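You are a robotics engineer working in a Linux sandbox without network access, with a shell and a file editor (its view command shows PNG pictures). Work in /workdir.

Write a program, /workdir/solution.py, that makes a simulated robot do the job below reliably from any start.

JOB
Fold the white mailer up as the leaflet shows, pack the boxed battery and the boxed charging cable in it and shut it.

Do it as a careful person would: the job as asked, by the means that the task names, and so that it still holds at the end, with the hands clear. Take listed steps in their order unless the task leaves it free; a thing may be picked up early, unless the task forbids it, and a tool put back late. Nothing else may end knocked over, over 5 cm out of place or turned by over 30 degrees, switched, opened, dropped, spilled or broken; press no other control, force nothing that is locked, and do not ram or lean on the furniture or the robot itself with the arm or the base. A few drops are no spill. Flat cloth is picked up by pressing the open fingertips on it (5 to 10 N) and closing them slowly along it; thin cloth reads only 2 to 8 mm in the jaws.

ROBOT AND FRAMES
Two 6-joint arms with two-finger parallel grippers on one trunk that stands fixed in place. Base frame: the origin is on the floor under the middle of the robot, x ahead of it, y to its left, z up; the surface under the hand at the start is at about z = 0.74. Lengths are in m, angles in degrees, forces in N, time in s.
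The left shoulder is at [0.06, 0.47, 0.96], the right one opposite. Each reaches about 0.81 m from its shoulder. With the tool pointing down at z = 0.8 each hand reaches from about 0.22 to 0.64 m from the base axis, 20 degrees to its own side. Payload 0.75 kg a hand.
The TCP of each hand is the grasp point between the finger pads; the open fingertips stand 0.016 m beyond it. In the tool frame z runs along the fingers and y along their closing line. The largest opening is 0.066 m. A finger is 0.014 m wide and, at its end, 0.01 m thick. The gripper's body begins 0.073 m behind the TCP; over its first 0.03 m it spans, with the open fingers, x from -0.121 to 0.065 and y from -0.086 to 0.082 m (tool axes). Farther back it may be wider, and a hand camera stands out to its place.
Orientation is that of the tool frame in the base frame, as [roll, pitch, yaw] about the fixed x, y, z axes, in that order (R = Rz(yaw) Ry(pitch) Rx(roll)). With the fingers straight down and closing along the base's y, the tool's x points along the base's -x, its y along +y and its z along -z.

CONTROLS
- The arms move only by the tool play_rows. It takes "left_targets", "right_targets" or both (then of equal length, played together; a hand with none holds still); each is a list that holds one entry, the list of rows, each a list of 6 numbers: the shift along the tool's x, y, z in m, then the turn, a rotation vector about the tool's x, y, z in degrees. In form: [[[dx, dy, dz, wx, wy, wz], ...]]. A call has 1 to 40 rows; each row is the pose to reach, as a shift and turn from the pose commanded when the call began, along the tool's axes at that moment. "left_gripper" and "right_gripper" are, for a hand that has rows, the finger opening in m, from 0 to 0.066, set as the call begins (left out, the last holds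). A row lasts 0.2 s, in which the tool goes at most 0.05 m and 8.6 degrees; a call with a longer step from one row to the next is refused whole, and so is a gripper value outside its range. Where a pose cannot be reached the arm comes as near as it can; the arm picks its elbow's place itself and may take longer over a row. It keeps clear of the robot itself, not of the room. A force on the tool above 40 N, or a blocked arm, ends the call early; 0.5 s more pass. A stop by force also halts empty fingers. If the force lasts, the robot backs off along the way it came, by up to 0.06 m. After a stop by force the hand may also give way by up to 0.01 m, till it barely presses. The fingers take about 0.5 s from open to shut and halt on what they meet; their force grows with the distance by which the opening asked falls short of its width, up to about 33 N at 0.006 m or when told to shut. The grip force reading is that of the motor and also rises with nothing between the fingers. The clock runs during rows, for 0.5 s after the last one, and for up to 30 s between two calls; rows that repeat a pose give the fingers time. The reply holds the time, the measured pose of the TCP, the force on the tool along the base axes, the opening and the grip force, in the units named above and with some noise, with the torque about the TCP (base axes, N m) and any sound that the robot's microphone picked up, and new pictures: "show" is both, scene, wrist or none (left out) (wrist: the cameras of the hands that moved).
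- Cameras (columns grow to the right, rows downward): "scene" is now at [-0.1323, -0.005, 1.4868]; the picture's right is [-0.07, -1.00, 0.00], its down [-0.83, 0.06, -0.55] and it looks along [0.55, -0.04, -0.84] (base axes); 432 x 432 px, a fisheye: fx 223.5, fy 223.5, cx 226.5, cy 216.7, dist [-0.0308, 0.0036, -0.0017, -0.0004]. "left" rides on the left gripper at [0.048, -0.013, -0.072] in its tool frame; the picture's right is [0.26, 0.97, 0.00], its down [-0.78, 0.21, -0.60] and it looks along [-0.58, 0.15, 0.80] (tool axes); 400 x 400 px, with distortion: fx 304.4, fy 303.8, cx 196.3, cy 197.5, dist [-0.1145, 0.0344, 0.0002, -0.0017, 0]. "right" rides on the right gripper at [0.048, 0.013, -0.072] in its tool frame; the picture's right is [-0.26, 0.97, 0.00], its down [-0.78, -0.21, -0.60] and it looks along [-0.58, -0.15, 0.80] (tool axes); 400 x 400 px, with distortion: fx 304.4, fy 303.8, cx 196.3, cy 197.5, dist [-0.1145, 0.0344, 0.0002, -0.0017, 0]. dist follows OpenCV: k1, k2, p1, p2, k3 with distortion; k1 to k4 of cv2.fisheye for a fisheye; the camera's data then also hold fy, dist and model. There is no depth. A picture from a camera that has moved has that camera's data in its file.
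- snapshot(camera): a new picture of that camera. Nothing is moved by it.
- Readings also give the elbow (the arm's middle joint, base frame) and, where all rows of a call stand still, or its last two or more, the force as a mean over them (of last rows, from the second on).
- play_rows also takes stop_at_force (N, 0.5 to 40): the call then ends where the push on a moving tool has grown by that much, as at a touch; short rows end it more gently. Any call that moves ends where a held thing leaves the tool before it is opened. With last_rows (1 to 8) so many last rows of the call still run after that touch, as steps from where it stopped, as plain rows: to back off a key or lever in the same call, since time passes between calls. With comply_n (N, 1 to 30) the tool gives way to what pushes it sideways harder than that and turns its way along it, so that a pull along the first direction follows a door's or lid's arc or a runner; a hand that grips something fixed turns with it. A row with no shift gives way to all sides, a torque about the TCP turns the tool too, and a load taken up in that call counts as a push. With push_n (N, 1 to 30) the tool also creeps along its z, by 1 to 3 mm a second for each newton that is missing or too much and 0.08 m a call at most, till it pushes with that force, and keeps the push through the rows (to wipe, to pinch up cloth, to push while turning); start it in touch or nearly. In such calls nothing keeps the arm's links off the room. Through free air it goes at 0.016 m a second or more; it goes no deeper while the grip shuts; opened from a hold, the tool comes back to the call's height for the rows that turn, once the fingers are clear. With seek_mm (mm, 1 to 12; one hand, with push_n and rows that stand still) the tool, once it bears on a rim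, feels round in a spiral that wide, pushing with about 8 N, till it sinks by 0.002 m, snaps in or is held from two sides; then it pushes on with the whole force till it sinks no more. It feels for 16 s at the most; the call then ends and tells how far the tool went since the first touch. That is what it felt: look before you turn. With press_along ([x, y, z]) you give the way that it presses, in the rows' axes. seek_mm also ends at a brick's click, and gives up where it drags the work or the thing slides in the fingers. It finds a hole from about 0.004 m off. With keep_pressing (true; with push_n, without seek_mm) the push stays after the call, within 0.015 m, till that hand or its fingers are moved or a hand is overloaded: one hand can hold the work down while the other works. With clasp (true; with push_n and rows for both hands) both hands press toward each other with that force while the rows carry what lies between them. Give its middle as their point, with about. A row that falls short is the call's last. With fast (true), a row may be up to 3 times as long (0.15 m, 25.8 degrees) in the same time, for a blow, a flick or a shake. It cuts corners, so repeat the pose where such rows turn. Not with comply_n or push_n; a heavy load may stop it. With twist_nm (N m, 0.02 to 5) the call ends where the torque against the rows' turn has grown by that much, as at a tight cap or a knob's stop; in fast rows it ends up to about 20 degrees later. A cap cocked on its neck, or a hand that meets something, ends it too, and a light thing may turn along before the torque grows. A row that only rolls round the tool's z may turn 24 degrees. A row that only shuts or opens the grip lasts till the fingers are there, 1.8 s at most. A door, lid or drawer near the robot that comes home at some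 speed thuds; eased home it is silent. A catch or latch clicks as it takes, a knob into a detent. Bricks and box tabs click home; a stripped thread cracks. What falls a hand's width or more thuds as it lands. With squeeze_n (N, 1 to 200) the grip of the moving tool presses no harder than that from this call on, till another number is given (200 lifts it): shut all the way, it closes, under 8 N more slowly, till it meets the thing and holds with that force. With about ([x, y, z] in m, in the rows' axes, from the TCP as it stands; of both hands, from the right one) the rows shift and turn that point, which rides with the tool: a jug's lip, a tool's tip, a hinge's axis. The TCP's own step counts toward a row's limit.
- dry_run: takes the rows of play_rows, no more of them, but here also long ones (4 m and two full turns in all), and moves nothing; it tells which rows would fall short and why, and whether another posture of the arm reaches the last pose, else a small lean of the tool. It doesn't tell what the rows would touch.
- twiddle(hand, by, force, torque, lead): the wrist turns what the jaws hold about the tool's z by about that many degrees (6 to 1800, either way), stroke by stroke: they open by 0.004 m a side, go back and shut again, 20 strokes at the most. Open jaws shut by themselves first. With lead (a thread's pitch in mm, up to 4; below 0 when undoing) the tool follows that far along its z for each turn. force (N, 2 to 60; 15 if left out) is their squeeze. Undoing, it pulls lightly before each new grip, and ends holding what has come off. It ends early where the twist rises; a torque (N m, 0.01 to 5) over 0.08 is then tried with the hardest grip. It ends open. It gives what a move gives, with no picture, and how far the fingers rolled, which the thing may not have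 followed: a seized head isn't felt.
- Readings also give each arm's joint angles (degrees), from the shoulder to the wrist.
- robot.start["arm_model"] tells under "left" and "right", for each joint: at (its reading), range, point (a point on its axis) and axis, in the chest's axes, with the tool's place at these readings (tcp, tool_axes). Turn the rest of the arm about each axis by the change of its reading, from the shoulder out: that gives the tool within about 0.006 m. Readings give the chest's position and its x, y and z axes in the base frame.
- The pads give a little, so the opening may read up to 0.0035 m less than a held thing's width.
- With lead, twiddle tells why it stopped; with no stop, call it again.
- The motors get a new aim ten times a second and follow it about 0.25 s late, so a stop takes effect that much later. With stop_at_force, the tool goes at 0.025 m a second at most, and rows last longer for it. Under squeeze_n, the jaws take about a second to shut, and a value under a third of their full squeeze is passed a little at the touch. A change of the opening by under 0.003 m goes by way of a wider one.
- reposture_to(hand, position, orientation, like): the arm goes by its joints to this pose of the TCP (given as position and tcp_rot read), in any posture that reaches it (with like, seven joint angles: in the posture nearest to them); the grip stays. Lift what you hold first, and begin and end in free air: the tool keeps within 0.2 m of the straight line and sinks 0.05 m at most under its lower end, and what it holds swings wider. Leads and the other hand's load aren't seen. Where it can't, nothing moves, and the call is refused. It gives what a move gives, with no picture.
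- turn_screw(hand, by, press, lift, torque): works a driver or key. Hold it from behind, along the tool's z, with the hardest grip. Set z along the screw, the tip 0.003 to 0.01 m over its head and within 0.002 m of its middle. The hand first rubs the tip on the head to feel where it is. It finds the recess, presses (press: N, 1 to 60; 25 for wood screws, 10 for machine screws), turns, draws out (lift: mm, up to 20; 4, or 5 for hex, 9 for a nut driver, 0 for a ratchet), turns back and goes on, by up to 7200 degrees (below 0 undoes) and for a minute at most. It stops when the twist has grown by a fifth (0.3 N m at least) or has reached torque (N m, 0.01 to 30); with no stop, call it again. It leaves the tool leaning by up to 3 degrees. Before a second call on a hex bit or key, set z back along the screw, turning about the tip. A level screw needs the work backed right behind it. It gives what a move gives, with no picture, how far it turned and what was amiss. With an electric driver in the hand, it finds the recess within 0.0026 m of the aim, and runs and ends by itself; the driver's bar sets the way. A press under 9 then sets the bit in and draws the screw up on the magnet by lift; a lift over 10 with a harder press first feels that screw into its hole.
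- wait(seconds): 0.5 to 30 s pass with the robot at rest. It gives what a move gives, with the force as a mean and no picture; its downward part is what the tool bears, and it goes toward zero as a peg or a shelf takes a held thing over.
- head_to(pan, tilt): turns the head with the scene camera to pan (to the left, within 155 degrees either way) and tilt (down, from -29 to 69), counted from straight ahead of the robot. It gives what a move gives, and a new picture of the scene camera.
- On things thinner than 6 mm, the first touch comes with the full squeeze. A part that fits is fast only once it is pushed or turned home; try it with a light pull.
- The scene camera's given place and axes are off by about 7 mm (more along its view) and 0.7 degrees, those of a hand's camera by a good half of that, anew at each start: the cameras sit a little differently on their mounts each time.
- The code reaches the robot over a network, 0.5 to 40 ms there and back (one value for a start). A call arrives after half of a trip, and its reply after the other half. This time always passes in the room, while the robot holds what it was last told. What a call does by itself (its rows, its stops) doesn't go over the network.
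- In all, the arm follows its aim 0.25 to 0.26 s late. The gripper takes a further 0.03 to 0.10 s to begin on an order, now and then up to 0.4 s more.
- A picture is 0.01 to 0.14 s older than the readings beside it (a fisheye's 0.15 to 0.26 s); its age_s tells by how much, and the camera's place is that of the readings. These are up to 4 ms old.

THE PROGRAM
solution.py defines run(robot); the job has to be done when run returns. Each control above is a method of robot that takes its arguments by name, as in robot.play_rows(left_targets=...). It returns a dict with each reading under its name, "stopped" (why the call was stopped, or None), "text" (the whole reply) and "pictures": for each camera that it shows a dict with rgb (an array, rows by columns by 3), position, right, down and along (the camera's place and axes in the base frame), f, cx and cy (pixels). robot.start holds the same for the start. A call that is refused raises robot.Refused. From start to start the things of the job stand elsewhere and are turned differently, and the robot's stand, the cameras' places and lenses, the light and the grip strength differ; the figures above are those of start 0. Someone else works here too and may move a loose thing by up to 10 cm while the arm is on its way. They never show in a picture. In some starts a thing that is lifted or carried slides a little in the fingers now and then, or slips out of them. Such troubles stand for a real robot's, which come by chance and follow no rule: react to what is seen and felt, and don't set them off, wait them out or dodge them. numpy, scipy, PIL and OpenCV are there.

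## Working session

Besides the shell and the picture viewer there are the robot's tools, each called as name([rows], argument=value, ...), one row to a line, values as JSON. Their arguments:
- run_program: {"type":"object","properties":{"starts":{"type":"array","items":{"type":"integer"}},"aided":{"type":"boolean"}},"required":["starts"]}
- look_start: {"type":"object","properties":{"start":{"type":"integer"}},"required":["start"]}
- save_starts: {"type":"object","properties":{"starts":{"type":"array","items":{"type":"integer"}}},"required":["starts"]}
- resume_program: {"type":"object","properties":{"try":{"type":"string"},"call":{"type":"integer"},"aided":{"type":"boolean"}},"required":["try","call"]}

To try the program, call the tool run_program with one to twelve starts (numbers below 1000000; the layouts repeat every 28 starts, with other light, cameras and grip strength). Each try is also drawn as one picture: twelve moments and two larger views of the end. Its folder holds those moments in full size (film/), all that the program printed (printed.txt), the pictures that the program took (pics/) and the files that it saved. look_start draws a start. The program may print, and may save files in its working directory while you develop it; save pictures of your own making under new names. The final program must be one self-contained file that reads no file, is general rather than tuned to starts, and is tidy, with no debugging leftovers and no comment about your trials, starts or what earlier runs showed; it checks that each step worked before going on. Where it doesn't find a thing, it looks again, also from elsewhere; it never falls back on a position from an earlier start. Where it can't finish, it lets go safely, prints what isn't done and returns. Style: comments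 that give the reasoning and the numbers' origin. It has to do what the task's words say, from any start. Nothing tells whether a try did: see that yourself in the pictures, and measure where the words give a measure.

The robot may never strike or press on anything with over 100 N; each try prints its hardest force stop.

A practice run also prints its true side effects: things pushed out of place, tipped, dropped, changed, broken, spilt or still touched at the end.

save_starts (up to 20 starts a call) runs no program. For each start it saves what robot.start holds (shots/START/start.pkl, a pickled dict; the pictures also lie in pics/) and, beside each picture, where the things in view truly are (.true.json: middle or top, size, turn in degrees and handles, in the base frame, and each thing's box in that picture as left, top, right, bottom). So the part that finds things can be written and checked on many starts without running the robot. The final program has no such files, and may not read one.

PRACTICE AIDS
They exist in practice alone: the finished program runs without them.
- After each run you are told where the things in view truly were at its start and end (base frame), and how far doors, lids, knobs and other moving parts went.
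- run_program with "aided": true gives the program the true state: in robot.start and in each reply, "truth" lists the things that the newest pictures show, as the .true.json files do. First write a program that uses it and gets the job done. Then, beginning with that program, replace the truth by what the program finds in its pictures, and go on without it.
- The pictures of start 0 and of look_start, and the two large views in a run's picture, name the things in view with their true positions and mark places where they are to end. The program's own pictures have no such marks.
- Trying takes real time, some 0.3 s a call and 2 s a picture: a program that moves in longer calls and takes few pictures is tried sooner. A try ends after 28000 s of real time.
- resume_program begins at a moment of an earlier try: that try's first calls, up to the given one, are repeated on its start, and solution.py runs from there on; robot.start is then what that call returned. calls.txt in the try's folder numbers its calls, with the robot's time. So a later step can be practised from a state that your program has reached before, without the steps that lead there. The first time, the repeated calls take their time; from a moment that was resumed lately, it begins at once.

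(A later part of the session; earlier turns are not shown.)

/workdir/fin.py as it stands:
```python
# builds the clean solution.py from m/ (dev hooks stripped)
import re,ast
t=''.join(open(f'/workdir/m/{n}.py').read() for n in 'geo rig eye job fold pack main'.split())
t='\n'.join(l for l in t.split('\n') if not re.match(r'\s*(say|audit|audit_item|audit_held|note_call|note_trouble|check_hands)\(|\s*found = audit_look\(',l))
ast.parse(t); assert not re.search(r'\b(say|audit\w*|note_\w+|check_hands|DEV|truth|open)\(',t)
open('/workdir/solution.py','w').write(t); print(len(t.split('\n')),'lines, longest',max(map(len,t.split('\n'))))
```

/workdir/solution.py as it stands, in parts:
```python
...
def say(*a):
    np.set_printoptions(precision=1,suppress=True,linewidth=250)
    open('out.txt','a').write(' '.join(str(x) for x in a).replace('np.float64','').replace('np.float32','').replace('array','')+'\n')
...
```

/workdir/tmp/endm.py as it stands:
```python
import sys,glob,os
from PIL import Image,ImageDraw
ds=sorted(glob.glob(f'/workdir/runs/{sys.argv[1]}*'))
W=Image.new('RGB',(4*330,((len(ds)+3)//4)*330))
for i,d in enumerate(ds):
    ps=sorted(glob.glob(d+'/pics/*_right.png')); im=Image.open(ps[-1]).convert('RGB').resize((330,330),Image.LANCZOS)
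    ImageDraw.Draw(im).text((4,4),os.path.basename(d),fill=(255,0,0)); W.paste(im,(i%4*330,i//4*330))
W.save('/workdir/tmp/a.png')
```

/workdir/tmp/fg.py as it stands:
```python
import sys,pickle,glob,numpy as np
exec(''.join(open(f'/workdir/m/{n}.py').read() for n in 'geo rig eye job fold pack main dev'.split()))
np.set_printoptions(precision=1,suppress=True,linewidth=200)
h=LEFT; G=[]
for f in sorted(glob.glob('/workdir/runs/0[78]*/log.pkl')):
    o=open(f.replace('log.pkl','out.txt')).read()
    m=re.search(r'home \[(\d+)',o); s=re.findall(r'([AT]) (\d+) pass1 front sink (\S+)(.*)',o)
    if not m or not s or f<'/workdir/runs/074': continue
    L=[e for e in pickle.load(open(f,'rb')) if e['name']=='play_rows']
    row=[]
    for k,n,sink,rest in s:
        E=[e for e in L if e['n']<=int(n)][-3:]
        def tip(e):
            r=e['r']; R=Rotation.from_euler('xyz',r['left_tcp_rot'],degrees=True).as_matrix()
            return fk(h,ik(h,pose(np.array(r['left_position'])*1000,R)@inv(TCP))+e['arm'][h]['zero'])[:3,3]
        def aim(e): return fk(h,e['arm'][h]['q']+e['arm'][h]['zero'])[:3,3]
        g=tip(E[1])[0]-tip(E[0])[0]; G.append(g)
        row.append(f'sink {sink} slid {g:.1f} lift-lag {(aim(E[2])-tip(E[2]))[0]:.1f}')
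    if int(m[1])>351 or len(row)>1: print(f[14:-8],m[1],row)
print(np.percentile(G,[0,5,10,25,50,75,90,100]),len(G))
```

run_program(starts=[531427,34558,123,185,86,112])

```text
start 531427: the program ran to its end; ended at 270 s after 113 calls; force stops 0; side effects: none; picture: runs/087_start531427/film.png
truly, at the start (base frame, m): white mailer middle [0.346, -0.071, 0.741], turned -78.0 degrees; boxed battery middle [0.334, -0.367, 0.748], turned 120.0 degrees; white mailer inside top [0.349, -0.07, 0.742], turned -78.0 degrees; boxed charging cable middle [0.355, 0.241, 0.749], turned 125.0 degrees; white mailer left wall top middle [0.315, 0.077, 0.741], turned to 0.0 degrees (shut 90.0, open 0.0); white mailer left outer wall middle [0.321, 0.047, 0.741], turned to -0.0 degrees (shut 90.0, open 0.0); white mailer left inner wall middle [0.308, 0.107, 0.741], turned to 0.0 degrees (shut 90.0, open 0.0); white mailer left back ear middle [0.402, 0.055, 0.741], turned to 0.0 degrees (shut 90.0, open 0.0); white mailer left front ear middle [0.244, 0.022, 0.741], turned to -0.0 degrees (shut 90.0, open 0.0); white mailer left lid wing middle [0.486, 0.065, 0.741], turned to 0.0 degrees (shut 90.0, open 0.0); white mailer back wall middle [0.426, -0.054, 0.741], turned to -0.0 degrees (shut 90.0, open 0.0); white mailer right inner wall middle [0.383, -0.249, 0.741], turned to 0.0 degrees (shut 90.0, open 0.0); white mailer right wall top middle [0.376, -0.219, 0.741], turned to 0.0 degrees (shut 90.0, open 0.0); white mailer right outer wall middle [0.37, -0.188, 0.741], turned to -0.0 degrees (shut 90.0, open 0.0); white mailer front wall middle [0.265, -0.088, 0.741], turned to 0.0 degrees (shut 90.0, open 0.0); white mailer right front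 ear middle [0.289, -0.197, 0.741], turned to -0.0 degrees (shut 90.0, open 0.0)
truly, at the end (base frame, m): white mailer middle [0.359, -0.008, 0.741], turned -90.0 degrees; boxed battery middle [0.334, -0.367, 0.748], turned 120.0 degrees; white mailer inside top [0.363, -0.008, 0.742], turned -90.0 degrees; boxed charging cable middle [0.351, 0.328, 0.749], turned 89.0 degrees; white mailer right back ear middle [0.441, -0.12, 0.741], turned to 0.1 degrees (shut 90.0, open 0.0); white mailer right outer wall middle [0.36, -0.128, 0.741], turned to 0.0 degrees (shut 90.0, open 0.0); white mailer back wall middle [0.442, -0.008, 0.741], turned to 0.0 degrees (shut 90.0, open 0.0); white mailer right wall top middle [0.36, -0.16, 0.741], turned to -0.0 degrees (shut 90.0, open 0.0); white mailer right front ear middle [0.302, -0.12, 0.768], turned to -6.5 degrees (shut 90.0, open 0.0); white mailer front wall middle [0.304, -0.009, 0.77], turned to 85.7 degrees (shut 90.0, open 0.0); white mailer right lid wing middle [0.525, -0.112, 0.741], turned to 0.1 degrees (shut 90.0, open 0.0); white mailer right inner wall middle [0.36, -0.191, 0.741], turned to -0.0 degrees (shut 90.0, open 0.0); white mailer lid middle [0.523, -0.008, 0.741], turned to -0.0 degrees (shut 90.0, open 0.0); white mailer left back ear middle [0.44, 0.091, 0.762], turned to 61.6 degrees (shut 90.0, open 0.0); white mailer left front ear middle [0.301, 0.103, 0.768], turned to -6.5 degrees (shut 90.0, open 0.0); white mailer left outer wall middle [0.359, 0.111, 0.741], turned to 0.0 degrees (shut 90.0, open 0.0)
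truly, parts that move: white mailer left wall top turns from 90 (shut) to 0 (open) degrees: 0 at the start, 0 to 0 on the way, -0 at the end; white mailer left outer wall turns from 90 (shut) to 0 (open) degrees: -0 at the start, -0 to -0 on the way, 0 at the end; white mailer left inner wall turns from 90 (shut) to 0 (open) degrees: 0 at the start, 0 to 0 on the way, -0 at the end; white mailer left back ear turns from 90 (shut) to 0 (open) degrees: 0 at the start, -0.1 to 108.3 on the way, 61.6 at the end; white mailer left front ear turns from 90 (shut) to 0 (open) degrees: -0 at the start, -19.2 to -0 on the way, -6.5 at the end; white mailer left lid wing turns from 90 (shut) to 0 (open) degrees: 0 at the start, 0 to 0 on the way, 0 at the end; white mailer back wall turns from 90 (shut) to 0 (open) degrees: -0 at the start, -0.1 to -0 on the way, 0 at the end; white mailer right inner wall turns from 90 (shut) to 0 (open) degrees: 0 at the start, 0 to 0 on the way, -0 at the end

start 34558: the program ran to its end; ended at 239 s after 101 calls; force stops 0; side effects: none; picture: runs/087_start34558/film.png
truly, at the start (base frame, m): white mailer middle [0.333, -0.018, 0.741], turned -74.0 degrees; boxed battery middle [0.557, -0.361, 0.748], turned 66.0 degrees; white mailer inside top [0.337, -0.017, 0.742], turned -74.0 degrees; boxed charging cable middle [0.316, 0.289, 0.749], turned 64.0 degrees; white mailer right wall top middle [0.375, -0.163, 0.741], turned to 0.0 degrees (shut 90.0, open 0.0); white mailer right outer wall middle [0.366, -0.133, 0.741], turned to -0.0 degrees (shut 90.0, open 0.0); white mailer right inner wall middle [0.383, -0.193, 0.741], turned to 0.0 degrees (shut 90.0, open 0.0); white mailer right back ear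 middle [0.442, -0.103, 0.741], turned to 0.0 degrees (shut 90.0, open 0.0); white mailer right front ear middle [0.286, -0.147, 0.741], turned to -0.0 degrees (shut 90.0, open 0.0); white mailer right lid wing middle [0.521, -0.073, 0.741], turned to 0.0 degrees (shut 90.0, open 0.0); white mailer back wall middle [0.413, 0.005, 0.741], turned to -0.0 degrees (shut 90.0, open 0.0); white mailer front wall middle [0.254, -0.04, 0.741], turned to 0.0 degrees (shut 90.0, open 0.0); white mailer left outer wall middle [0.301, 0.098, 0.741], turned to -0.0 degrees (shut 90.0, open 0.0); white mailer left back ear middle [0.381, 0.112, 0.741], turned to 0.0 degrees (shut 90.0, open 0.0); white mailer left wall top middle [0.292, 0.128, 0.741], turned to 0.0 degrees (shut 90.0, open 0.0); white mailer lid middle [0.491, 0.027, 0.741], turned to -0.0 degrees (shut 90.0, open 0.0)
truly, at the end (base frame, m): white mailer middle [0.36, -0.005, 0.741], turned -89.0 degrees; boxed battery middle [0.557, -0.361, 0.748], turned 66.0 degrees; white mailer inside top [0.364, -0.005, 0.742], turned -89.0 degrees; boxed charging cable middle [0.307, 0.33, 0.749], turned 90.0 degrees; white mailer right back ear middle [0.443, -0.115, 0.741], turned to 0.1 degrees (shut 90.0, open 0.0); white mailer right outer wall middle [0.363, -0.125, 0.741], turned to 0.0 degrees (shut 90.0, open 0.0); white mailer back wall middle [0.443, -0.003, 0.741], turned to 0.0 degrees (shut 90.0, open 0.0); white mailer right wall top middle [0.364, -0.156, 0.741], turned to -0.0 degrees (shut 90.0, open 0.0); white mailer right front ear middle [0.304, -0.118, 0.768], turned to -10.0 degrees (shut 90.0, open 0.0); white mailer front wall middle [0.305, -0.006, 0.77], turned to 86.8 degrees (shut 90.0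, open 0.0); white mailer right inner wall middle [0.364, -0.187, 0.741], turned to -0.0 degrees (shut 90.0, open 0.0); white mailer right lid wing middle [0.528, -0.105, 0.741], turned to 0.0 degrees (shut 90.0, open 0.0); white mailer lid middle [0.524, -0.001, 0.741], turned to -0.0 degrees (shut 90.0, open 0.0); white mailer left back ear middle [0.439, 0.096, 0.762], turned to 62.9 degrees (shut 90.0, open 0.0); white mailer left front ear middle [0.298, 0.105, 0.768], turned to -10.0 degrees (shut 90.0, open 0.0); white mailer left outer wall middle [0.357, 0.115, 0.741], turned to 0.0 degrees (shut 90.0, open 0.0)
truly, parts that move: white mailer right wall top turns from 90 (shut) to 0 (open) degrees: 0 at the start, 0 to 0 on the way, -0 at the end; white mailer right outer wall turns from 90 (shut) to 0 (open) degrees: -0 at the start, -0 to 0.1 on the way, 0 at the end; white mailer right inner wall turns from 90 (shut) to 0 (open) degrees: 0 at the start, 0 to 0 on the way, -0 at the end; white mailer right back ear turns from 90 (shut) to 0 (open) degrees: 0 at the start, -0.1 to 0.1 on the way, 0.1 at the end; white mailer right front ear turns from 90 (shut) to 0 (open) degrees: -0 at the start, -24.7 to -0 on the way, -10 at the end; white mailer right lid wing turns from 90 (shut) to 0 (open) degrees: 0 at the start, 0 to 0 on the way, 0 at the end; white mailer back wall turns from 90 (shut) to 0 (open) degrees: -0 at the start, -0 to -0 on the way, 0 at the end; white mailer front wall turns from 90 (shut) to 0 (open) degrees: 0 at the start, 0 to 148.2 on the way, 86.8 at the end

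start 123: the program ran to its end; ended at 277 s after 115 calls; force stops 0; side effects: none; picture: runs/087_start123/film.png
truly, at the start (base frame, m): white mailer middle [0.356, 0.086, 0.741], turned -102.0 degrees; boxed battery middle [0.336, -0.231, 0.748], turned -92.0 degrees; white mailer inside top [0.36, 0.085, 0.742], turned -102.0 degrees; boxed charging cable middle [0.383, 0.418, 0.749], turned -177.0 degrees; white mailer left inner wall middle [0.392, 0.265, 0.741], turned to 0.0 degrees (shut 90.0, open 0.0); white mailer right wall top middle [0.326, -0.062, 0.741], turned to 0.0 degrees (shut 90.0, open 0.0); white mailer right outer wall middle [0.332, -0.031, 0.741], turned to -0.0 degrees (shut 90.0, open 0.0); white mailer right inner wall middle [0.319, -0.092, 0.741], turned to 0.0 degrees (shut 90.0, open 0.0); white mailer right back ear middle [0.413, -0.04, 0.741], turned to 0.0 degrees (shut 90.0, open 0.0); white mailer right front ear middle [0.254, -0.007, 0.741], turned to -0.0 degrees (shut 90.0, open 0.0); white mailer left outer wall middle [0.38, 0.204, 0.741], turned to -0.0 degrees (shut 90.0, open 0.0); white mailer left back ear middle [0.458, 0.179, 0.741], turned to 0.0 degrees (shut 90.0, open 0.0); white mailer right lid wing middle [0.497, -0.049, 0.741], turned to 0.0 degrees (shut 90.0, open 0.0); white mailer back wall middle [0.437, 0.07, 0.741], turned to -0.0 degrees (shut 90.0, open 0.0); white mailer left front ear middle [0.299, 0.212, 0.741], turned to -0.0 degrees (shut 90.0, open 0.0); white mailer front wall middle [0.275, 0.103, 0.741], turned to 0.0 degrees (shut 90.0, open 0.0)
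truly, at the end (base frame, m): white mailer middle [0.36, 0.006, 0.741], turned -91.0 degrees; boxed battery middle [0.472, -0.271, 0.748], turned -90.0 degrees; white mailer inside top [0.364, 0.006, 0.742], turned -91.0 degrees; boxed charging cable middle [0.383, 0.418, 0.749], turned -177.0 degrees; white mailer right back ear middle [0.439, -0.107, 0.741], turned to 0.1 degrees (shut 90.0, open 0.0); white mailer back wall middle [0.443, 0.005, 0.741], turned to 0.0 degrees (shut 90.0, open 0.0); white mailer right outer wall middle [0.358, -0.114, 0.741], turned to 0.0 degrees (shut 90.0, open 0.0); white mailer right wall top middle [0.358, -0.145, 0.741], turned to -0.0 degrees (shut 90.0, open 0.0); white mailer right front ear middle [0.299, -0.104, 0.768], turned to -11.3 degrees (shut 90.0, open 0.0); white mailer front wall middle [0.305, 0.007, 0.77], turned to 87.2 degrees (shut 90.0, open 0.0); white mailer right lid wing middle [0.524, -0.101, 0.741], turned to 0.1 degrees (shut 90.0, open 0.0); white mailer right inner wall middle [0.357, -0.176, 0.741], turned to -0.0 degrees (shut 90.0, open 0.0); white mailer lid middle [0.524, 0.003, 0.741], turned to -0.0 degrees (shut 90.0, open 0.0); white mailer left back ear middle [0.443, 0.103, 0.762], turned to 63.9 degrees (shut 90.0, open 0.0); white mailer left front ear middle [0.303, 0.118, 0.768], turned to -11.3 degrees (shut 90.0, open 0.0); white mailer left outer wall middle [0.362, 0.126, 0.741], turned to 0.0 degrees (shut 90.0, open 0.0)
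truly, parts that move: white mailer left inner wall turns from 90 (shut) to 0 (open) degrees: 0 at the start, 0 to 0 on the way, -0 at the end; white mailer right wall top turns from 90 (shut) to 0 (open) degrees: 0 at the start, 0 to 0 on the way, -0 at the end; white mailer right outer wall turns from 90 (shut) to 0 (open) degrees: -0 at the start, -0 to -0 on the way, 0 at the end; white mailer right inner wall turns from 90 (shut) to 0 (open) degrees: 0 at the start, 0 to 0 on the way, -0 at the end; white mailer right back ear turns from 90 (shut) to 0 (open) degrees: 0 at the start, -0.1 to 0.1 on the way, 0.1 at the end; white mailer right front ear turns from 90 (shut) to 0 (open) degrees: -0 at the start, -27 to -0 on the way, -11.3 at the end; white mailer left outer wall turns from 90 (shut) to 0 (open) degrees: -0 at the start, -0 to 0.1 on the way, 0 at the end; white mailer left back ear turns from 90 (shut) to 0 (open) degrees: 0 at the start, -0.1 to 111.8 on the way, 63.9 at the end

start 185: the program ran to its end; ended at 273 s after 106 calls; force stops 0; side effects: none; picture: runs/087_start185/film.png
truly, at the start (base frame, m): white mailer middle [0.358, -0.087, 0.741], turned -90.0 degrees; boxed battery middle [0.325, -0.464, 0.748], turned 175.0 degrees; white mailer inside top [0.362, -0.087, 0.742], turned -90.0 degrees; boxed charging cable middle [0.469, 0.268, 0.749], turned -71.0 degrees; white mailer left inner wall middle [0.356, 0.095, 0.741], turned to 0.0 degrees (shut 90.0, open 0.0); white mailer left wall top middle [0.356, 0.064, 0.741], turned to 0.0 degrees (shut 90.0, open 0.0); white mailer left outer wall middle [0.357, 0.033, 0.741], turned to -0.0 degrees (shut 90.0, open 0.0); white mailer left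 front ear middle [0.276, 0.024, 0.741], turned to -0.0 degrees (shut 90.0, open 0.0); white mailer right inner wall middle [0.359, -0.269, 0.741], turned to 0.0 degrees (shut 90.0, open 0.0); white mailer left back ear middle [0.438, 0.025, 0.741], turned to 0.0 degrees (shut 90.0, open 0.0); white mailer right wall top middle [0.359, -0.238, 0.741], turned to 0.0 degrees (shut 90.0, open 0.0); white mailer right back ear middle [0.439, -0.198, 0.741], turned to 0.0 degrees (shut 90.0, open 0.0); white mailer right outer wall middle [0.359, -0.207, 0.741], turned to -0.0 degrees (shut 90.0, open 0.0); white mailer left lid wing middle [0.522, 0.018, 0.741], turned to 0.0 degrees (shut 90.0, open 0.0); white mailer front wall middle [0.276, -0.088, 0.741], turned to 0.0 degrees (shut 90.0, open 0.0); white mailer right lid wing middle [0.524, -0.19, 0.741], turned to 0.0 degrees (shut 90.0, open 0.0)
truly, at the end (base frame, m): white mailer middle [0.364, -0.007, 0.741], turned -89.0 degrees; boxed battery middle [0.325, -0.464, 0.748], turned 175.0 degrees; white mailer inside top [0.368, -0.007, 0.742], turned -89.0 degrees; boxed charging cable middle [0.469, 0.268, 0.749], turned -71.0 degrees; white mailer right back ear middle [0.446, -0.118, 0.741], turned to 0.1 degrees (shut 90.0, open 0.0); white mailer back wall middle [0.447, -0.006, 0.741], turned to 0.0 degrees (shut 90.0, open 0.0); white mailer right outer wall middle [0.365, -0.127, 0.741], turned to 0.0 degrees (shut 90.0, open 0.0); white mailer right wall top middle [0.366, -0.159, 0.741], turned to -0.0 degrees (shut 90.0, open 0.0); white mailer right front ear middle [0.307, -0.12, 0.768], turned to -5.7 degrees (shut 90.0, open 0.0); white mailer front wall middle [0.308, -0.008, 0.77], turned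 to 85.6 degrees (shut 90.0, open 0.0); white mailer right lid wing middle [0.53, -0.11, 0.741], turned to 0.1 degrees (shut 90.0, open 0.0); white mailer right inner wall middle [0.366, -0.189, 0.741], turned to -0.0 degrees (shut 90.0, open 0.0); white mailer lid middle [0.528, -0.006, 0.741], turned to 0.0 degrees (shut 90.0, open 0.0); white mailer left back ear middle [0.444, 0.093, 0.762], turned to 62.5 degrees (shut 90.0, open 0.0); white mailer left front ear middle [0.305, 0.104, 0.768], turned to -5.7 degrees (shut 90.0, open 0.0); white mailer left outer wall middle [0.363, 0.113, 0.741], turned to 0.0 degrees (shut 90.0, open 0.0)
truly, parts that move: white mailer left inner wall turns from 90 (shut) to 0 (open) degrees: 0 at the start, 0 to 0 on the way, -0 at the end; white mailer left wall top turns from 90 (shut) to 0 (open) degrees: 0 at the start, 0 to 0 on the way, -0 at the end; white mailer left outer wall turns from 90 (shut) to 0 (open) degrees: -0 at the start, -0 to -0 on the way, 0 at the end; white mailer left front ear turns from 90 (shut) to 0 (open) degrees: -0 at the start, -18.2 to -0 on the way, -5.7 at the end; white mailer right inner wall turns from 90 (shut) to 0 (open) degrees: 0 at the start, 0 to 0 on the way, -0 at the end; white mailer left back ear turns from 90 (shut) to 0 (open) degrees: 0 at the start, -0.2 to 109.6 on the way, 62.5 at the end; white mailer right wall top turns from 90 (shut) to 0 (open) degrees: 0 at the start, 0 to 0 on the way, -0 at the end; white mailer right back ear turns from 90 (shut) to 0 (open) degrees: 0 at the start, -0.1 to 0.1 on the way, 0.1 at the end

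start 86: the program ran to its end; ended at 265 s after 113 calls; force stops 0; side effects: none; picture: runs/087_start86/film.png
truly, at the start (base frame, m): white mailer middle [0.365, 0.01, 0.741], turned -100.0 degrees; boxed battery middle [0.45, -0.31, 0.748], turned -30.0 degrees; white mailer inside top [0.369, 0.009, 0.742], turned -100.0 degrees; boxed charging cable middle [0.344, 0.289, 0.749], turned 66.0 degrees; white mailer right inner wall middle [0.335, -0.17, 0.741], turned to 0.0 degrees (shut 90.0, open 0.0); white mailer right wall top middle [0.34, -0.139, 0.741], turned to 0.0 degrees (shut 90.0, open 0.0); white mailer right outer wall middle [0.345, -0.108, 0.741], turned to -0.0 degrees (shut 90.0, open 0.0); white mailer right back ear middle [0.427, -0.114, 0.741], turned to 0.0 degrees (shut 90.0, open 0.0); white mailer right front ear middle [0.267, -0.087, 0.741], turned to -0.0 degrees (shut 90.0, open 0.0); white mailer right lid wing middle [0.511, -0.12, 0.741], turned to 0.0 degrees (shut 90.0, open 0.0); white mailer left front ear middle [0.304, 0.134, 0.741], turned to -0.0 degrees (shut 90.0, open 0.0); white mailer left outer wall middle [0.385, 0.128, 0.741], turned to -0.0 degrees (shut 90.0, open 0.0); white mailer left wall top middle [0.391, 0.159, 0.741], turned to 0.0 degrees (shut 90.0, open 0.0); white mailer back wall middle [0.447, -0.004, 0.741], turned to -0.0 degrees (shut 90.0, open 0.0); white mailer left inner wall middle [0.396, 0.189, 0.741], turned to 0.0 degrees (shut 90.0, open 0.0); white mailer front wall middle [0.284, 0.024, 0.741], turned to 0.0 degrees (shut 90.0, open 0.0)
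truly, at the end (base frame, m): white mailer middle [0.361, 0.002, 0.741], turned -91.0 degrees; boxed battery middle [0.45, -0.31, 0.748], turned -30.0 degrees; white mailer inside top [0.365, 0.002, 0.742], turned -91.0 degrees; boxed charging cable middle [0.337, 0.331, 0.749], turned 90.0 degrees; white mailer right back ear middle [0.439, -0.111, 0.741], turned to 0.1 degrees (shut 90.0, open 0.0); white mailer back wall middle [0.444, 0.0, 0.741], turned to -0.0 degrees (shut 90.0, open 0.0); white mailer right outer wall middle [0.358, -0.118, 0.741], turned to 0.0 degrees (shut 90.0, open 0.0); white mailer right wall top middle [0.358, -0.149, 0.741], turned to -0.0 degrees (shut 90.0, open 0.0); white mailer right front ear middle [0.3, -0.108, 0.768], turned to -6.5 degrees (shut 90.0, open 0.0); white mailer front wall middle [0.305, 0.003, 0.77], turned to 85.7 degrees (shut 90.0, open 0.0); white mailer right lid wing middle [0.524, -0.105, 0.741], turned to 0.1 degrees (shut 90.0, open 0.0); white mailer right inner wall middle [0.357, -0.18, 0.741], turned to -0.0 degrees (shut 90.0, open 0.0); white mailer lid middle [0.525, -0.001, 0.741], turned to 0.0 degrees (shut 90.0, open 0.0); white mailer left back ear middle [0.444, 0.1, 0.762], turned to 62.7 degrees (shut 90.0, open 0.0); white mailer left front ear middle [0.305, 0.115, 0.768], turned to -6.5 degrees (shut 90.0, open 0.0); white mailer left outer wall middle [0.363, 0.122, 0.741], turned to 0.0 degrees (shut 90.0, open 0.0)
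truly, parts that move: white mailer right inner wall turns from 90 (shut) to 0 (open) degrees: 0 at the start, 0 to 0 on the way, -0 at the end; white mailer right wall top turns from 90 (shut) to 0 (open) degrees: 0 at the start, 0 to 0 on the way, -0 at the end; white mailer right outer wall turns from 90 (shut) to 0 (open) degrees: -0 at the start, -0 to -0 on the way, 0 at the end; white mailer right back ear turns from 90 (shut) to 0 (open) degrees: 0 at the start, -0.1 to 0.1 on the way, 0.1 at the end; white mailer right front ear turns from 90 (shut) to 0 (open) degrees: -0 at the start, -19.4 to 0.1 on the way, -6.5 at the end; white mailer right lid wing turns from 90 (shut) to 0 (open) degrees: 0 at the start, 0 to 0.1 on the way, 0.1 at the end; white mailer left front ear turns from 90 (shut) to 0 (open) degrees: -0 at the start, -19.4 to -0 on the way, -6.5 at the end; white mailer left outer wall turns from 90 (shut) to 0 (open) degrees: -0 at the start, -0 to -0 on the way, 0 at the end

start 112: the program ran to its end; ended at 268 s after 115 calls; force stops 0; side effects: none; picture: runs/087_start112/film.png
truly, at the start (base frame, m): white mailer middle [0.354, -0.003, 0.741], turned -66.0 degrees; boxed battery middle [0.414, -0.304, 0.748], turned -157.0 degrees; white mailer inside top [0.357, -0.002, 0.742], turned -66.0 degrees; boxed charging cable middle [0.39, 0.247, 0.749], turned -104.0 degrees; white mailer right front ear middle [0.326, -0.139, 0.741], turned to -0.0 degrees (shut 90.0, open 0.0); white mailer right outer wall middle [0.403, -0.113, 0.741], turned to -0.0 degrees (shut 90.0, open 0.0); white mailer right wall top middle [0.416, -0.141, 0.741], turned to 0.0 degrees (shut 90.0, open 0.0); white mailer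 front wall middle [0.279, -0.037, 0.741], turned to 0.0 degrees (shut 90.0, open 0.0); white mailer right inner wall middle [0.429, -0.169, 0.741], turned to 0.0 degrees (shut 90.0, open 0.0); white mailer left wall top middle [0.292, 0.135, 0.741], turned to 0.0 degrees (shut 90.0, open 0.0); white mailer right back ear middle [0.473, -0.072, 0.741], turned to 0.0 degrees (shut 90.0, open 0.0); white mailer left outer wall middle [0.304, 0.106, 0.741], turned to -0.0 degrees (shut 90.0, open 0.0); white mailer left inner wall middle [0.279, 0.163, 0.741], turned to 0.0 degrees (shut 90.0, open 0.0); white mailer left back ear middle [0.381, 0.132, 0.741], turned to 0.0 degrees (shut 90.0, open 0.0); white mailer back wall middle [0.429, 0.031, 0.741], turned to -0.0 degrees (shut 90.0, open 0.0); white mailer left front ear middle [0.234, 0.065, 0.741], turned to -0.0 degrees (shut 90.0, open 0.0)
truly, at the end (base frame, m): white mailer middle [0.352, -0.006, 0.741], turned -89.0 degrees; boxed battery middle [0.414, -0.304, 0.748], turned -157.0 degrees; white mailer inside top [0.356, -0.006, 0.742], turned -89.0 degrees; boxed charging cable middle [0.437, 0.288, 0.749], turned -90.0 degrees; white mailer right back ear middle [0.434, -0.117, 0.741], turned to 0.1 degrees (shut 90.0, open 0.0); white mailer back wall middle [0.434, -0.005, 0.741], turned to -0.0 degrees (shut 90.0, open 0.0); white mailer right outer wall middle [0.353, -0.126, 0.741], turned to 0.0 degrees (shut 90.0, open 0.0); white mailer right wall top middle [0.353, -0.157, 0.741], turned to -0.0 degrees (shut 90.0, open 0.0); white mailer right front ear middle [0.294, -0.118, 0.768], turned to -8.1 degrees (shut 90.0, open 0.0); white mailer front wall middle [0.296, -0.006, 0.77], turned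 to 86.1 degrees (shut 90.0, open 0.0); white mailer right lid wing middle [0.518, -0.108, 0.741], turned to 0.1 degrees (shut 90.0, open 0.0); white mailer right inner wall middle [0.354, -0.188, 0.741], turned to -0.0 degrees (shut 90.0, open 0.0); white mailer lid middle [0.516, -0.004, 0.741], turned to 0.0 degrees (shut 90.0, open 0.0); white mailer left back ear middle [0.432, 0.095, 0.762], turned to 61.2 degrees (shut 90.0, open 0.0); white mailer left front ear middle [0.292, 0.105, 0.768], turned to -8.1 degrees (shut 90.0, open 0.0); white mailer left outer wall middle [0.351, 0.114, 0.741], turned to 0.0 degrees (shut 90.0, open 0.0)
truly, parts that move: white mailer right front ear turns from 90 (shut) to 0 (open) degrees: -0 at the start, -21.5 to -0 on the way, -8.1 at the end; white mailer right outer wall turns from 90 (shut) to 0 (open) degrees: -0 at the start, -0 to -0 on the way, 0 at the end; white mailer right wall top turns from 90 (shut) to 0 (open) degrees: 0 at the start, 0 to 0 on the way, -0 at the end; white mailer front wall turns from 90 (shut) to 0 (open) degrees: 0 at the start, 0 to 147.1 on the way, 86.1 at the end; white mailer right inner wall turns from 90 (shut) to 0 (open) degrees: 0 at the start, 0 to 0 on the way, -0 at the end; white mailer left wall top turns from 90 (shut) to 0 (open) degrees: 0 at the start, 0 to 0 on the way, -0 at the end; white mailer right back ear turns from 90 (shut) to 0 (open) degrees: 0 at the start, -0.1 to 0.1 on the way, 0.1 at the end; white mailer left outer wall turns from 90 (shut) to 0 (open) degrees: -0 at the start, -0 to -0 on the way, 0 at the end
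```

```bash
cd /workdir; export OMP_NUM_THREADS=1; python3 fin.py; sed -i "s/f<'\/workdir\/runs\/074'/f<'\/workdir\/runs\/087'/; s/if int(m\[1\])>351 or len(row)>1: print/print/" tmp/fg.py; python3 tmp/fg.py; grep -h "TROUBLE\|FAIL\|HANDS" runs/087*/out.txt; python3 tmp/endm.py 085
```

```text
1943 lines, longest 129
087_start112 350 ['sink 2.4 slid 6.0 lift-lag 8.8']
087_start123 361 ['sink 1.7 slid 3.5 lift-lag 7.3']
087_start185 355 ['sink 3.1 slid 5.1 lift-lag 8.6']
087_start34558 357 ['sink 0.6 slid 6.7 lift-lag 7.3']
087_start531427 363 ['sink 4.0 slid 5.3 lift-lag 8.5']
087_start86 363 ['sink 3.4 slid 4.3 lift-lag 0.3']
[3.5 3.7 3.9 4.5 5.2 5.8 6.3 6.7] 6
```

View /workdir/tmp/a.png

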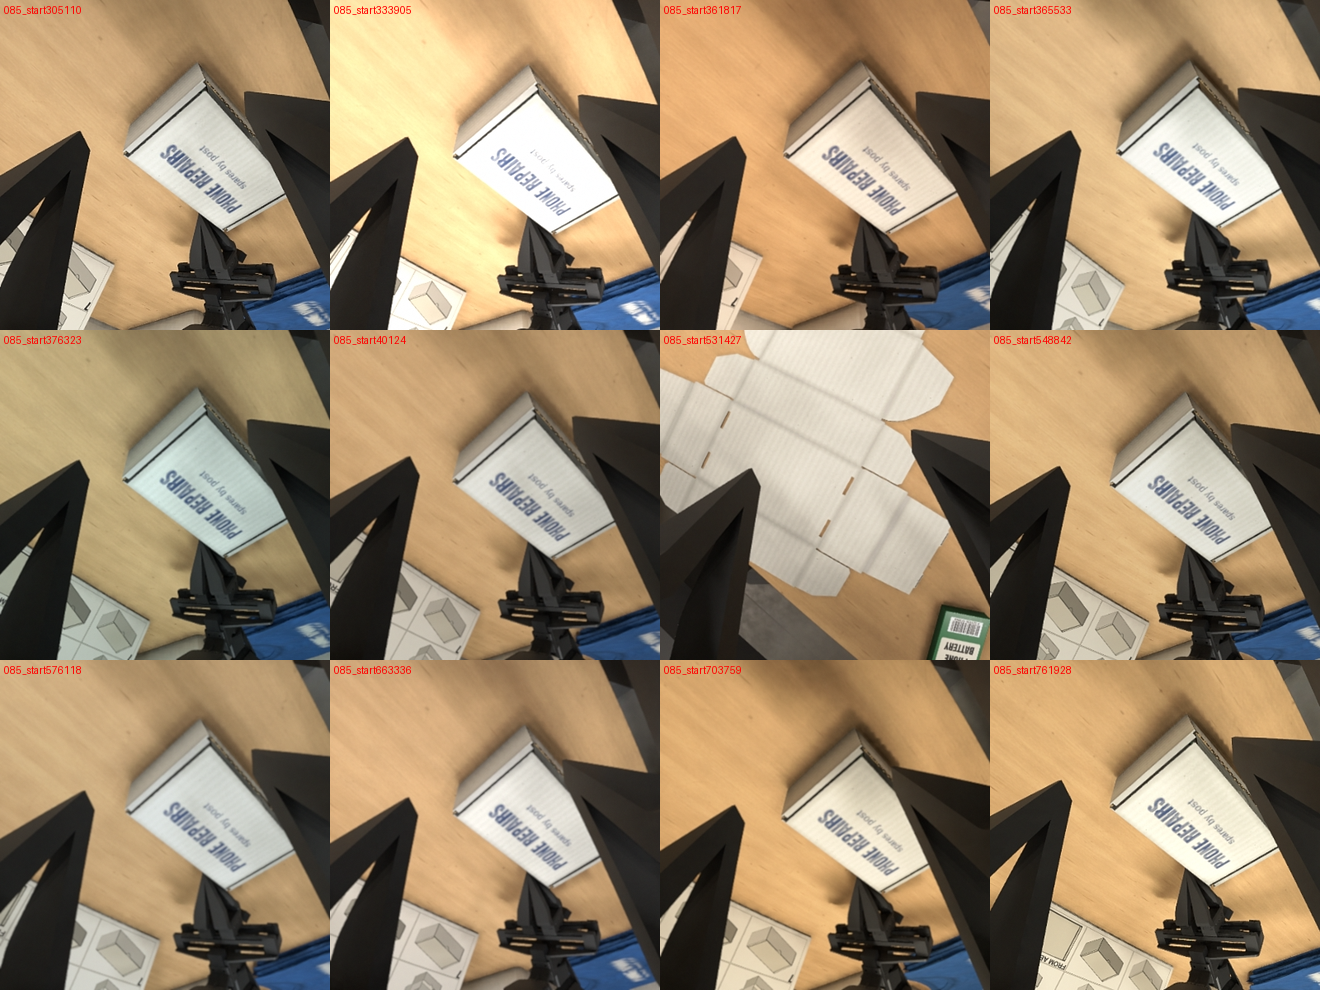

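```bash
cd /workdir; python3 fin.py; cp solution.py solution_088.py; grep -c "audit\|DEV\|say(" solution.py
```

```text
1943 lines, longest 129
0
```

run_program(starts=[267915,484675,120072,609523,553536,6772,620605,121690,569334,652633,562211,882753])

```text
start 267915: the program ran to its end; ended at 993 s after 401 calls; force stops 0; side effects: none; picture: runs/088_start267915/film.png
truly, at the start (base frame, m): white mailer middle [0.356, 0.086, 0.741], turned -102.0 degrees; boxed battery middle [0.336, -0.231, 0.748], turned -92.0 degrees; white mailer inside top [0.36, 0.085, 0.742], turned -102.0 degrees; boxed charging cable middle [0.383, 0.418, 0.749], turned -177.0 degrees; white mailer left inner wall middle [0.392, 0.265, 0.741], turned to 0.0 degrees (shut 90.0, open 0.0); white mailer left wall top middle [0.386, 0.234, 0.741], turned to 0.0 degrees (shut 90.0, open 0.0); white mailer left outer wall middle [0.38, 0.204, 0.741], turned to -0.0 degrees (shut 90.0, open 0.0); white mailer left back ear middle [0.458, 0.179, 0.741], turned to 0.0 degrees (shut 90.0, open 0.0); white mailer right wall top middle [0.326, -0.062, 0.741], turned to 0.0 degrees (shut 90.0, open 0.0); white mailer right inner wall middle [0.319, -0.092, 0.741], turned to 0.0 degrees (shut 90.0, open 0.0); white mailer right outer wall middle [0.332, -0.031, 0.741], turned to -0.0 degrees (shut 90.0, open 0.0); white mailer right front ear middle [0.254, -0.007, 0.741], turned to -0.0 degrees (shut 90.0, open 0.0); white mailer left front ear middle [0.299, 0.212, 0.741], turned to -0.0 degrees (shut 90.0, open 0.0); white mailer left lid wing middle [0.539, 0.155, 0.741], turned to 0.0 degrees (shut 90.0, open 0.0); white mailer right back ear middle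 [0.413, -0.04, 0.741], turned to 0.0 degrees (shut 90.0, open 0.0); white mailer front wall middle [0.275, 0.103, 0.741], turned to 0.0 degrees (shut 90.0, open 0.0)
truly, at the end (base frame, m): white mailer middle [0.345, 0.007, 0.741], turned -90.0 degrees; boxed battery middle [0.346, -0.04, 0.75], turned 91.0 degrees; white mailer inside top [0.349, 0.007, 0.742], turned -90.0 degrees; boxed charging cable middle [0.348, 0.035, 0.751], turned 90.0 degrees; replacement screen middle [0.355, -0.383, 0.754], turned -90.0 degrees; purple phone middle [0.355, -0.475, 0.757], turned -90.0 degrees; phone board middle [0.435, -0.475, 0.746], turned -90.0 degrees; bed pad middle [0.355, -0.567, 0.755], turned -90.0 degrees; pressure plate middle [0.515, -0.383, 0.757], turned -90.0 degrees; foam pad middle [0.515, -0.475, 0.755], turned -90.0 degrees; end stop middle [0.48, -0.569, 0.76], turned -90.0 degrees; white mailer left wall top middle [0.345, 0.096, 0.799], turned to 88.4 degrees (shut 90.0, open 0.0); white mailer right wall top middle [0.345, -0.082, 0.799], turned to 88.6 degrees (shut 90.0, open 0.0); end stop middle [0.548, -0.569, 0.76], turned -90.0 degrees; white mailer left outer wall middle [0.345, 0.098, 0.77], turned to 89.5 degrees (shut 90.0, open 0.0); white mailer left lid wing middle [0.348, 0.088, 0.777], turned to 94.7 degrees (shut 90.0, open 0.0)
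truly, parts that move: white mailer left inner wall turns from 90 (shut) to 0 (open) degrees: 0 at the start, 0 to 108.5 on the way, 90.9 at the end; white mailer left wall top turns from 90 (shut) to 0 (open) degrees: 0 at the start, 0 to 102.7 on the way, 88.4 at the end; white mailer left outer wall turns from 90 (shut) to 0 (open) degrees: -0 at the start, -0 to 90.5 on the way, 89.5 at the end; white mailer left back ear turns from 90 (shut) to 0 (open) degrees: 0 at the start, -72.2 to 148.9 on the way, 89.4 at the end; white mailer right wall top turns from 90 (shut) to 0 (open) degrees: 0 at the start, -1.1 to 103.3 on the way, 88.6 at the end; white mailer right inner wall turns from 90 (shut) to 0 (open) degrees: 0 at the start, 0 to 108.8 on the way, 90.7 at the end; white mailer right outer wall turns from 90 (shut) to 0 (open) degrees: -0 at the start, -2.5 to 90.5 on the way, 89.5 at the end; white mailer right front ear turns from 90 (shut) to 0 (open) degrees: -0 at the start, -20.4 to 147.2 on the way, 89.5 at the end
The mailer is folded, packed and shut.

start 484675: the program ran to its end; ended at 957 s after 376 calls; force stops 0; side effects: none; picture: runs/088_start484675/film.png
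truly, at the start (base frame, m): white mailer middle [0.33, -0.033, 0.741], turned -58.0 degrees; boxed battery middle [0.391, -0.31, 0.748], turned 60.0 degrees; white mailer inside top [0.334, -0.031, 0.742], turned -58.0 degrees; boxed charging cable middle [0.326, 0.361, 0.749], turned 118.0 degrees; white mailer right wall top middle [0.411, -0.161, 0.741], turned to 0.0 degrees (shut 90.0, open 0.0); white mailer right inner wall middle [0.428, -0.187, 0.741], turned to 0.0 degrees (shut 90.0, open 0.0); white mailer right outer wall middle [0.395, -0.134, 0.741], turned to -0.0 degrees (shut 90.0, open 0.0); white mailer right front ear middle [0.322, -0.171, 0.741], turned to -0.0 degrees (shut 90.0, open 0.0); white mailer right back ear middle [0.458, -0.084, 0.741], turned to 0.0 degrees (shut 90.0, open 0.0); white mailer front wall middle [0.261, -0.077, 0.741], turned to 0.0 degrees (shut 90.0, open 0.0); white mailer left back ear middle [0.338, 0.105, 0.741], turned to 0.0 degrees (shut 90.0, open 0.0); white mailer back wall middle [0.4, 0.011, 0.741], turned to -0.0 degrees (shut 90.0, open 0.0); white mailer left lid wing middle [0.414, 0.143, 0.741], turned to 0.0 degrees (shut 90.0, open 0.0); white mailer left inner wall middle [0.233, 0.121, 0.741], turned to 0.0 degrees (shut 90.0, open 0.0); white mailer left outer wall middle [0.266, 0.068, 0.741], turned to -0.0 degrees (shut 90.0, open 0.0); white mailer right lid wing middle [0.526, -0.032, 0.741], turned to 0.0 degrees (shut 90.0, open 0.0)
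truly, at the end (base frame, m): white mailer middle [0.337, -0.006, 0.741], turned -85.0 degrees; boxed battery middle [0.345, -0.051, 0.75], turned -84.0 degrees; white mailer inside top [0.341, -0.005, 0.742], turned -85.0 degrees; boxed charging cable middle [0.337, 0.022, 0.751], turned -85.0 degrees; replacement screen middle [0.305, -0.483, 0.754], turned -90.0 degrees; purple phone middle [0.305, -0.575, 0.757], turned -90.0 degrees; pressure plate middle [0.465, -0.483, 0.757], turned -90.0 degrees; phone board middle [0.385, -0.575, 0.746], turned -90.0 degrees; folded blue t-shirt middle [0.405, 0.596, 0.769], turned -89.0 degrees; folded blue t-shirt middle [0.411, 0.588, 0.749], turned -91.0 degrees; foam pad middle [0.465, -0.575, 0.755], turned -90.0 degrees; bed pad middle [0.305, -0.667, 0.755], turned -90.0 degrees; white mailer right wall top middle [0.345, -0.094, 0.799], turned to 89.3 degrees (shut 90.0, open 0.0); white mailer left wall top middle [0.329, 0.083, 0.799], turned to 91.2 degrees (shut 90.0, open 0.0); end stop middle [0.43, -0.669, 0.76], turned -90.0 degrees; white mailer right inner wall middle [0.344, -0.091, 0.771], turned to 90.0 degrees (shut 90.0, open 0.0)
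truly, parts that move: white mailer right wall top turns from 90 (shut) to 0 (open) degrees: 0 at the start, -1.1 to 102.6 on the way, 89.3 at the end; white mailer right inner wall turns from 90 (shut) to 0 (open) degrees: 0 at the start, 0 to 108.6 on the way, 90 at the end; white mailer right outer wall turns from 90 (shut) to 0 (open) degrees: -0 at the start, -3.8 to 90.5 on the way, 89.5 at the end; white mailer right front ear turns from 90 (shut) to 0 (open) degrees: -0 at the start, -13.9 to 148.6 on the way, 89.5 at the end; white mailer right back ear turns from 90 (shut) to 0 (open) degrees: 0 at the start, -18.8 to 148.1 on the way, 89.4 at the end; white mailer front wall turns from 90 (shut) to 0 (open) degrees: 0 at the start, 0 to 144.7 on the way, 89.2 at the end; white mailer left back ear turns from 90 (shut) to 0 (open) degrees: 0 at the start, -73.1 to 145.6 on the way, 89.4 at the end; white mailer back wall turns from 90 (shut) to 0 (open) degrees: -0 at the start, -0.2 to 102.4 on the way, 86 at the end
The mailer is folded, packed and shut.

start 120072: the program ran to its end; ended at 988 s after 400 calls; force stops 0; side effects: none; picture: runs/088_start120072/film.png
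truly, at the start (base frame, m): white mailer middle [0.337, -0.063, 0.741], turned -89.0 degrees; boxed battery middle [0.456, -0.395, 0.748], turned -55.0 degrees; white mailer inside top [0.341, -0.063, 0.742], turned -89.0 degrees; boxed charging cable middle [0.355, 0.252, 0.749], turned -154.0 degrees; white mailer right inner wall middle [0.34, -0.245, 0.741], turned to 0.0 degrees (shut 90.0, open 0.0); white mailer right back ear middle [0.42, -0.174, 0.741], turned to 0.0 degrees (shut 90.0, open 0.0); white mailer right outer wall middle [0.339, -0.183, 0.741], turned to -0.0 degrees (shut 90.0, open 0.0); white mailer right lid wing middle [0.504, -0.165, 0.741], turned to 0.0 degrees (shut 90.0, open 0.0); white mailer left front ear middle [0.255, 0.048, 0.741], turned to -0.0 degrees (shut 90.0, open 0.0); white mailer left outer wall middle [0.336, 0.057, 0.741], turned to -0.0 degrees (shut 90.0, open 0.0); white mailer left wall top middle [0.335, 0.088, 0.741], turned to 0.0 degrees (shut 90.0, open 0.0); white mailer left inner wall middle [0.335, 0.119, 0.741], turned to 0.0 degrees (shut 90.0, open 0.0); white mailer right front ear middle [0.258, -0.176, 0.741], turned to -0.0 degrees (shut 90.0, open 0.0); white mailer back wall middle [0.42, -0.062, 0.741], turned to -0.0 degrees (shut 90.0, open 0.0); white mailer front wall middle [0.255, -0.064, 0.741], turned to 0.0 degrees (shut 90.0, open 0.0); white mailer left back ear middle [0.417, 0.05, 0.741], turned to 0.0 degrees (shut 90.0, open 0.0)
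truly, at the end (base frame, m): white mailer middle [0.34, -0.008, 0.741], turned -86.0 degrees; boxed battery middle [0.344, -0.054, 0.75], turned 92.0 degrees; white mailer inside top [0.344, -0.008, 0.742], turned -86.0 degrees; boxed charging cable middle [0.339, 0.02, 0.751], turned 94.0 degrees; replacement screen middle [0.305, -0.533, 0.754], turned -90.0 degrees; folded blue t-shirt middle [0.405, 0.546, 0.769], turned -89.0 degrees; folded blue t-shirt middle [0.411, 0.538, 0.749], turned -91.0 degrees; pressure plate middle [0.465, -0.533, 0.757], turned -90.0 degrees; purple phone middle [0.305, -0.625, 0.757], turned -90.0 degrees; phone board middle [0.385, -0.625, 0.746], turned -90.0 degrees; white mailer right wall top middle [0.346, -0.097, 0.799], turned to 89.8 degrees (shut 90.0, open 0.0); foam pad middle [0.465, -0.625, 0.755], turned -90.0 degrees; white mailer left wall top middle [0.334, 0.08, 0.799], turned to 89.6 degrees (shut 90.0, open 0.0); white mailer right inner wall middle [0.346, -0.094, 0.771], turned to 89.5 degrees (shut 90.0, open 0.0); white mailer right lid wing middle [0.349, -0.088, 0.778], turned to 95.1 degrees (shut 90.0, open 0.0); white mailer right back ear middle [0.378, -0.095, 0.77], turned to 89.4 degrees (shut 90.0, open 0.0)
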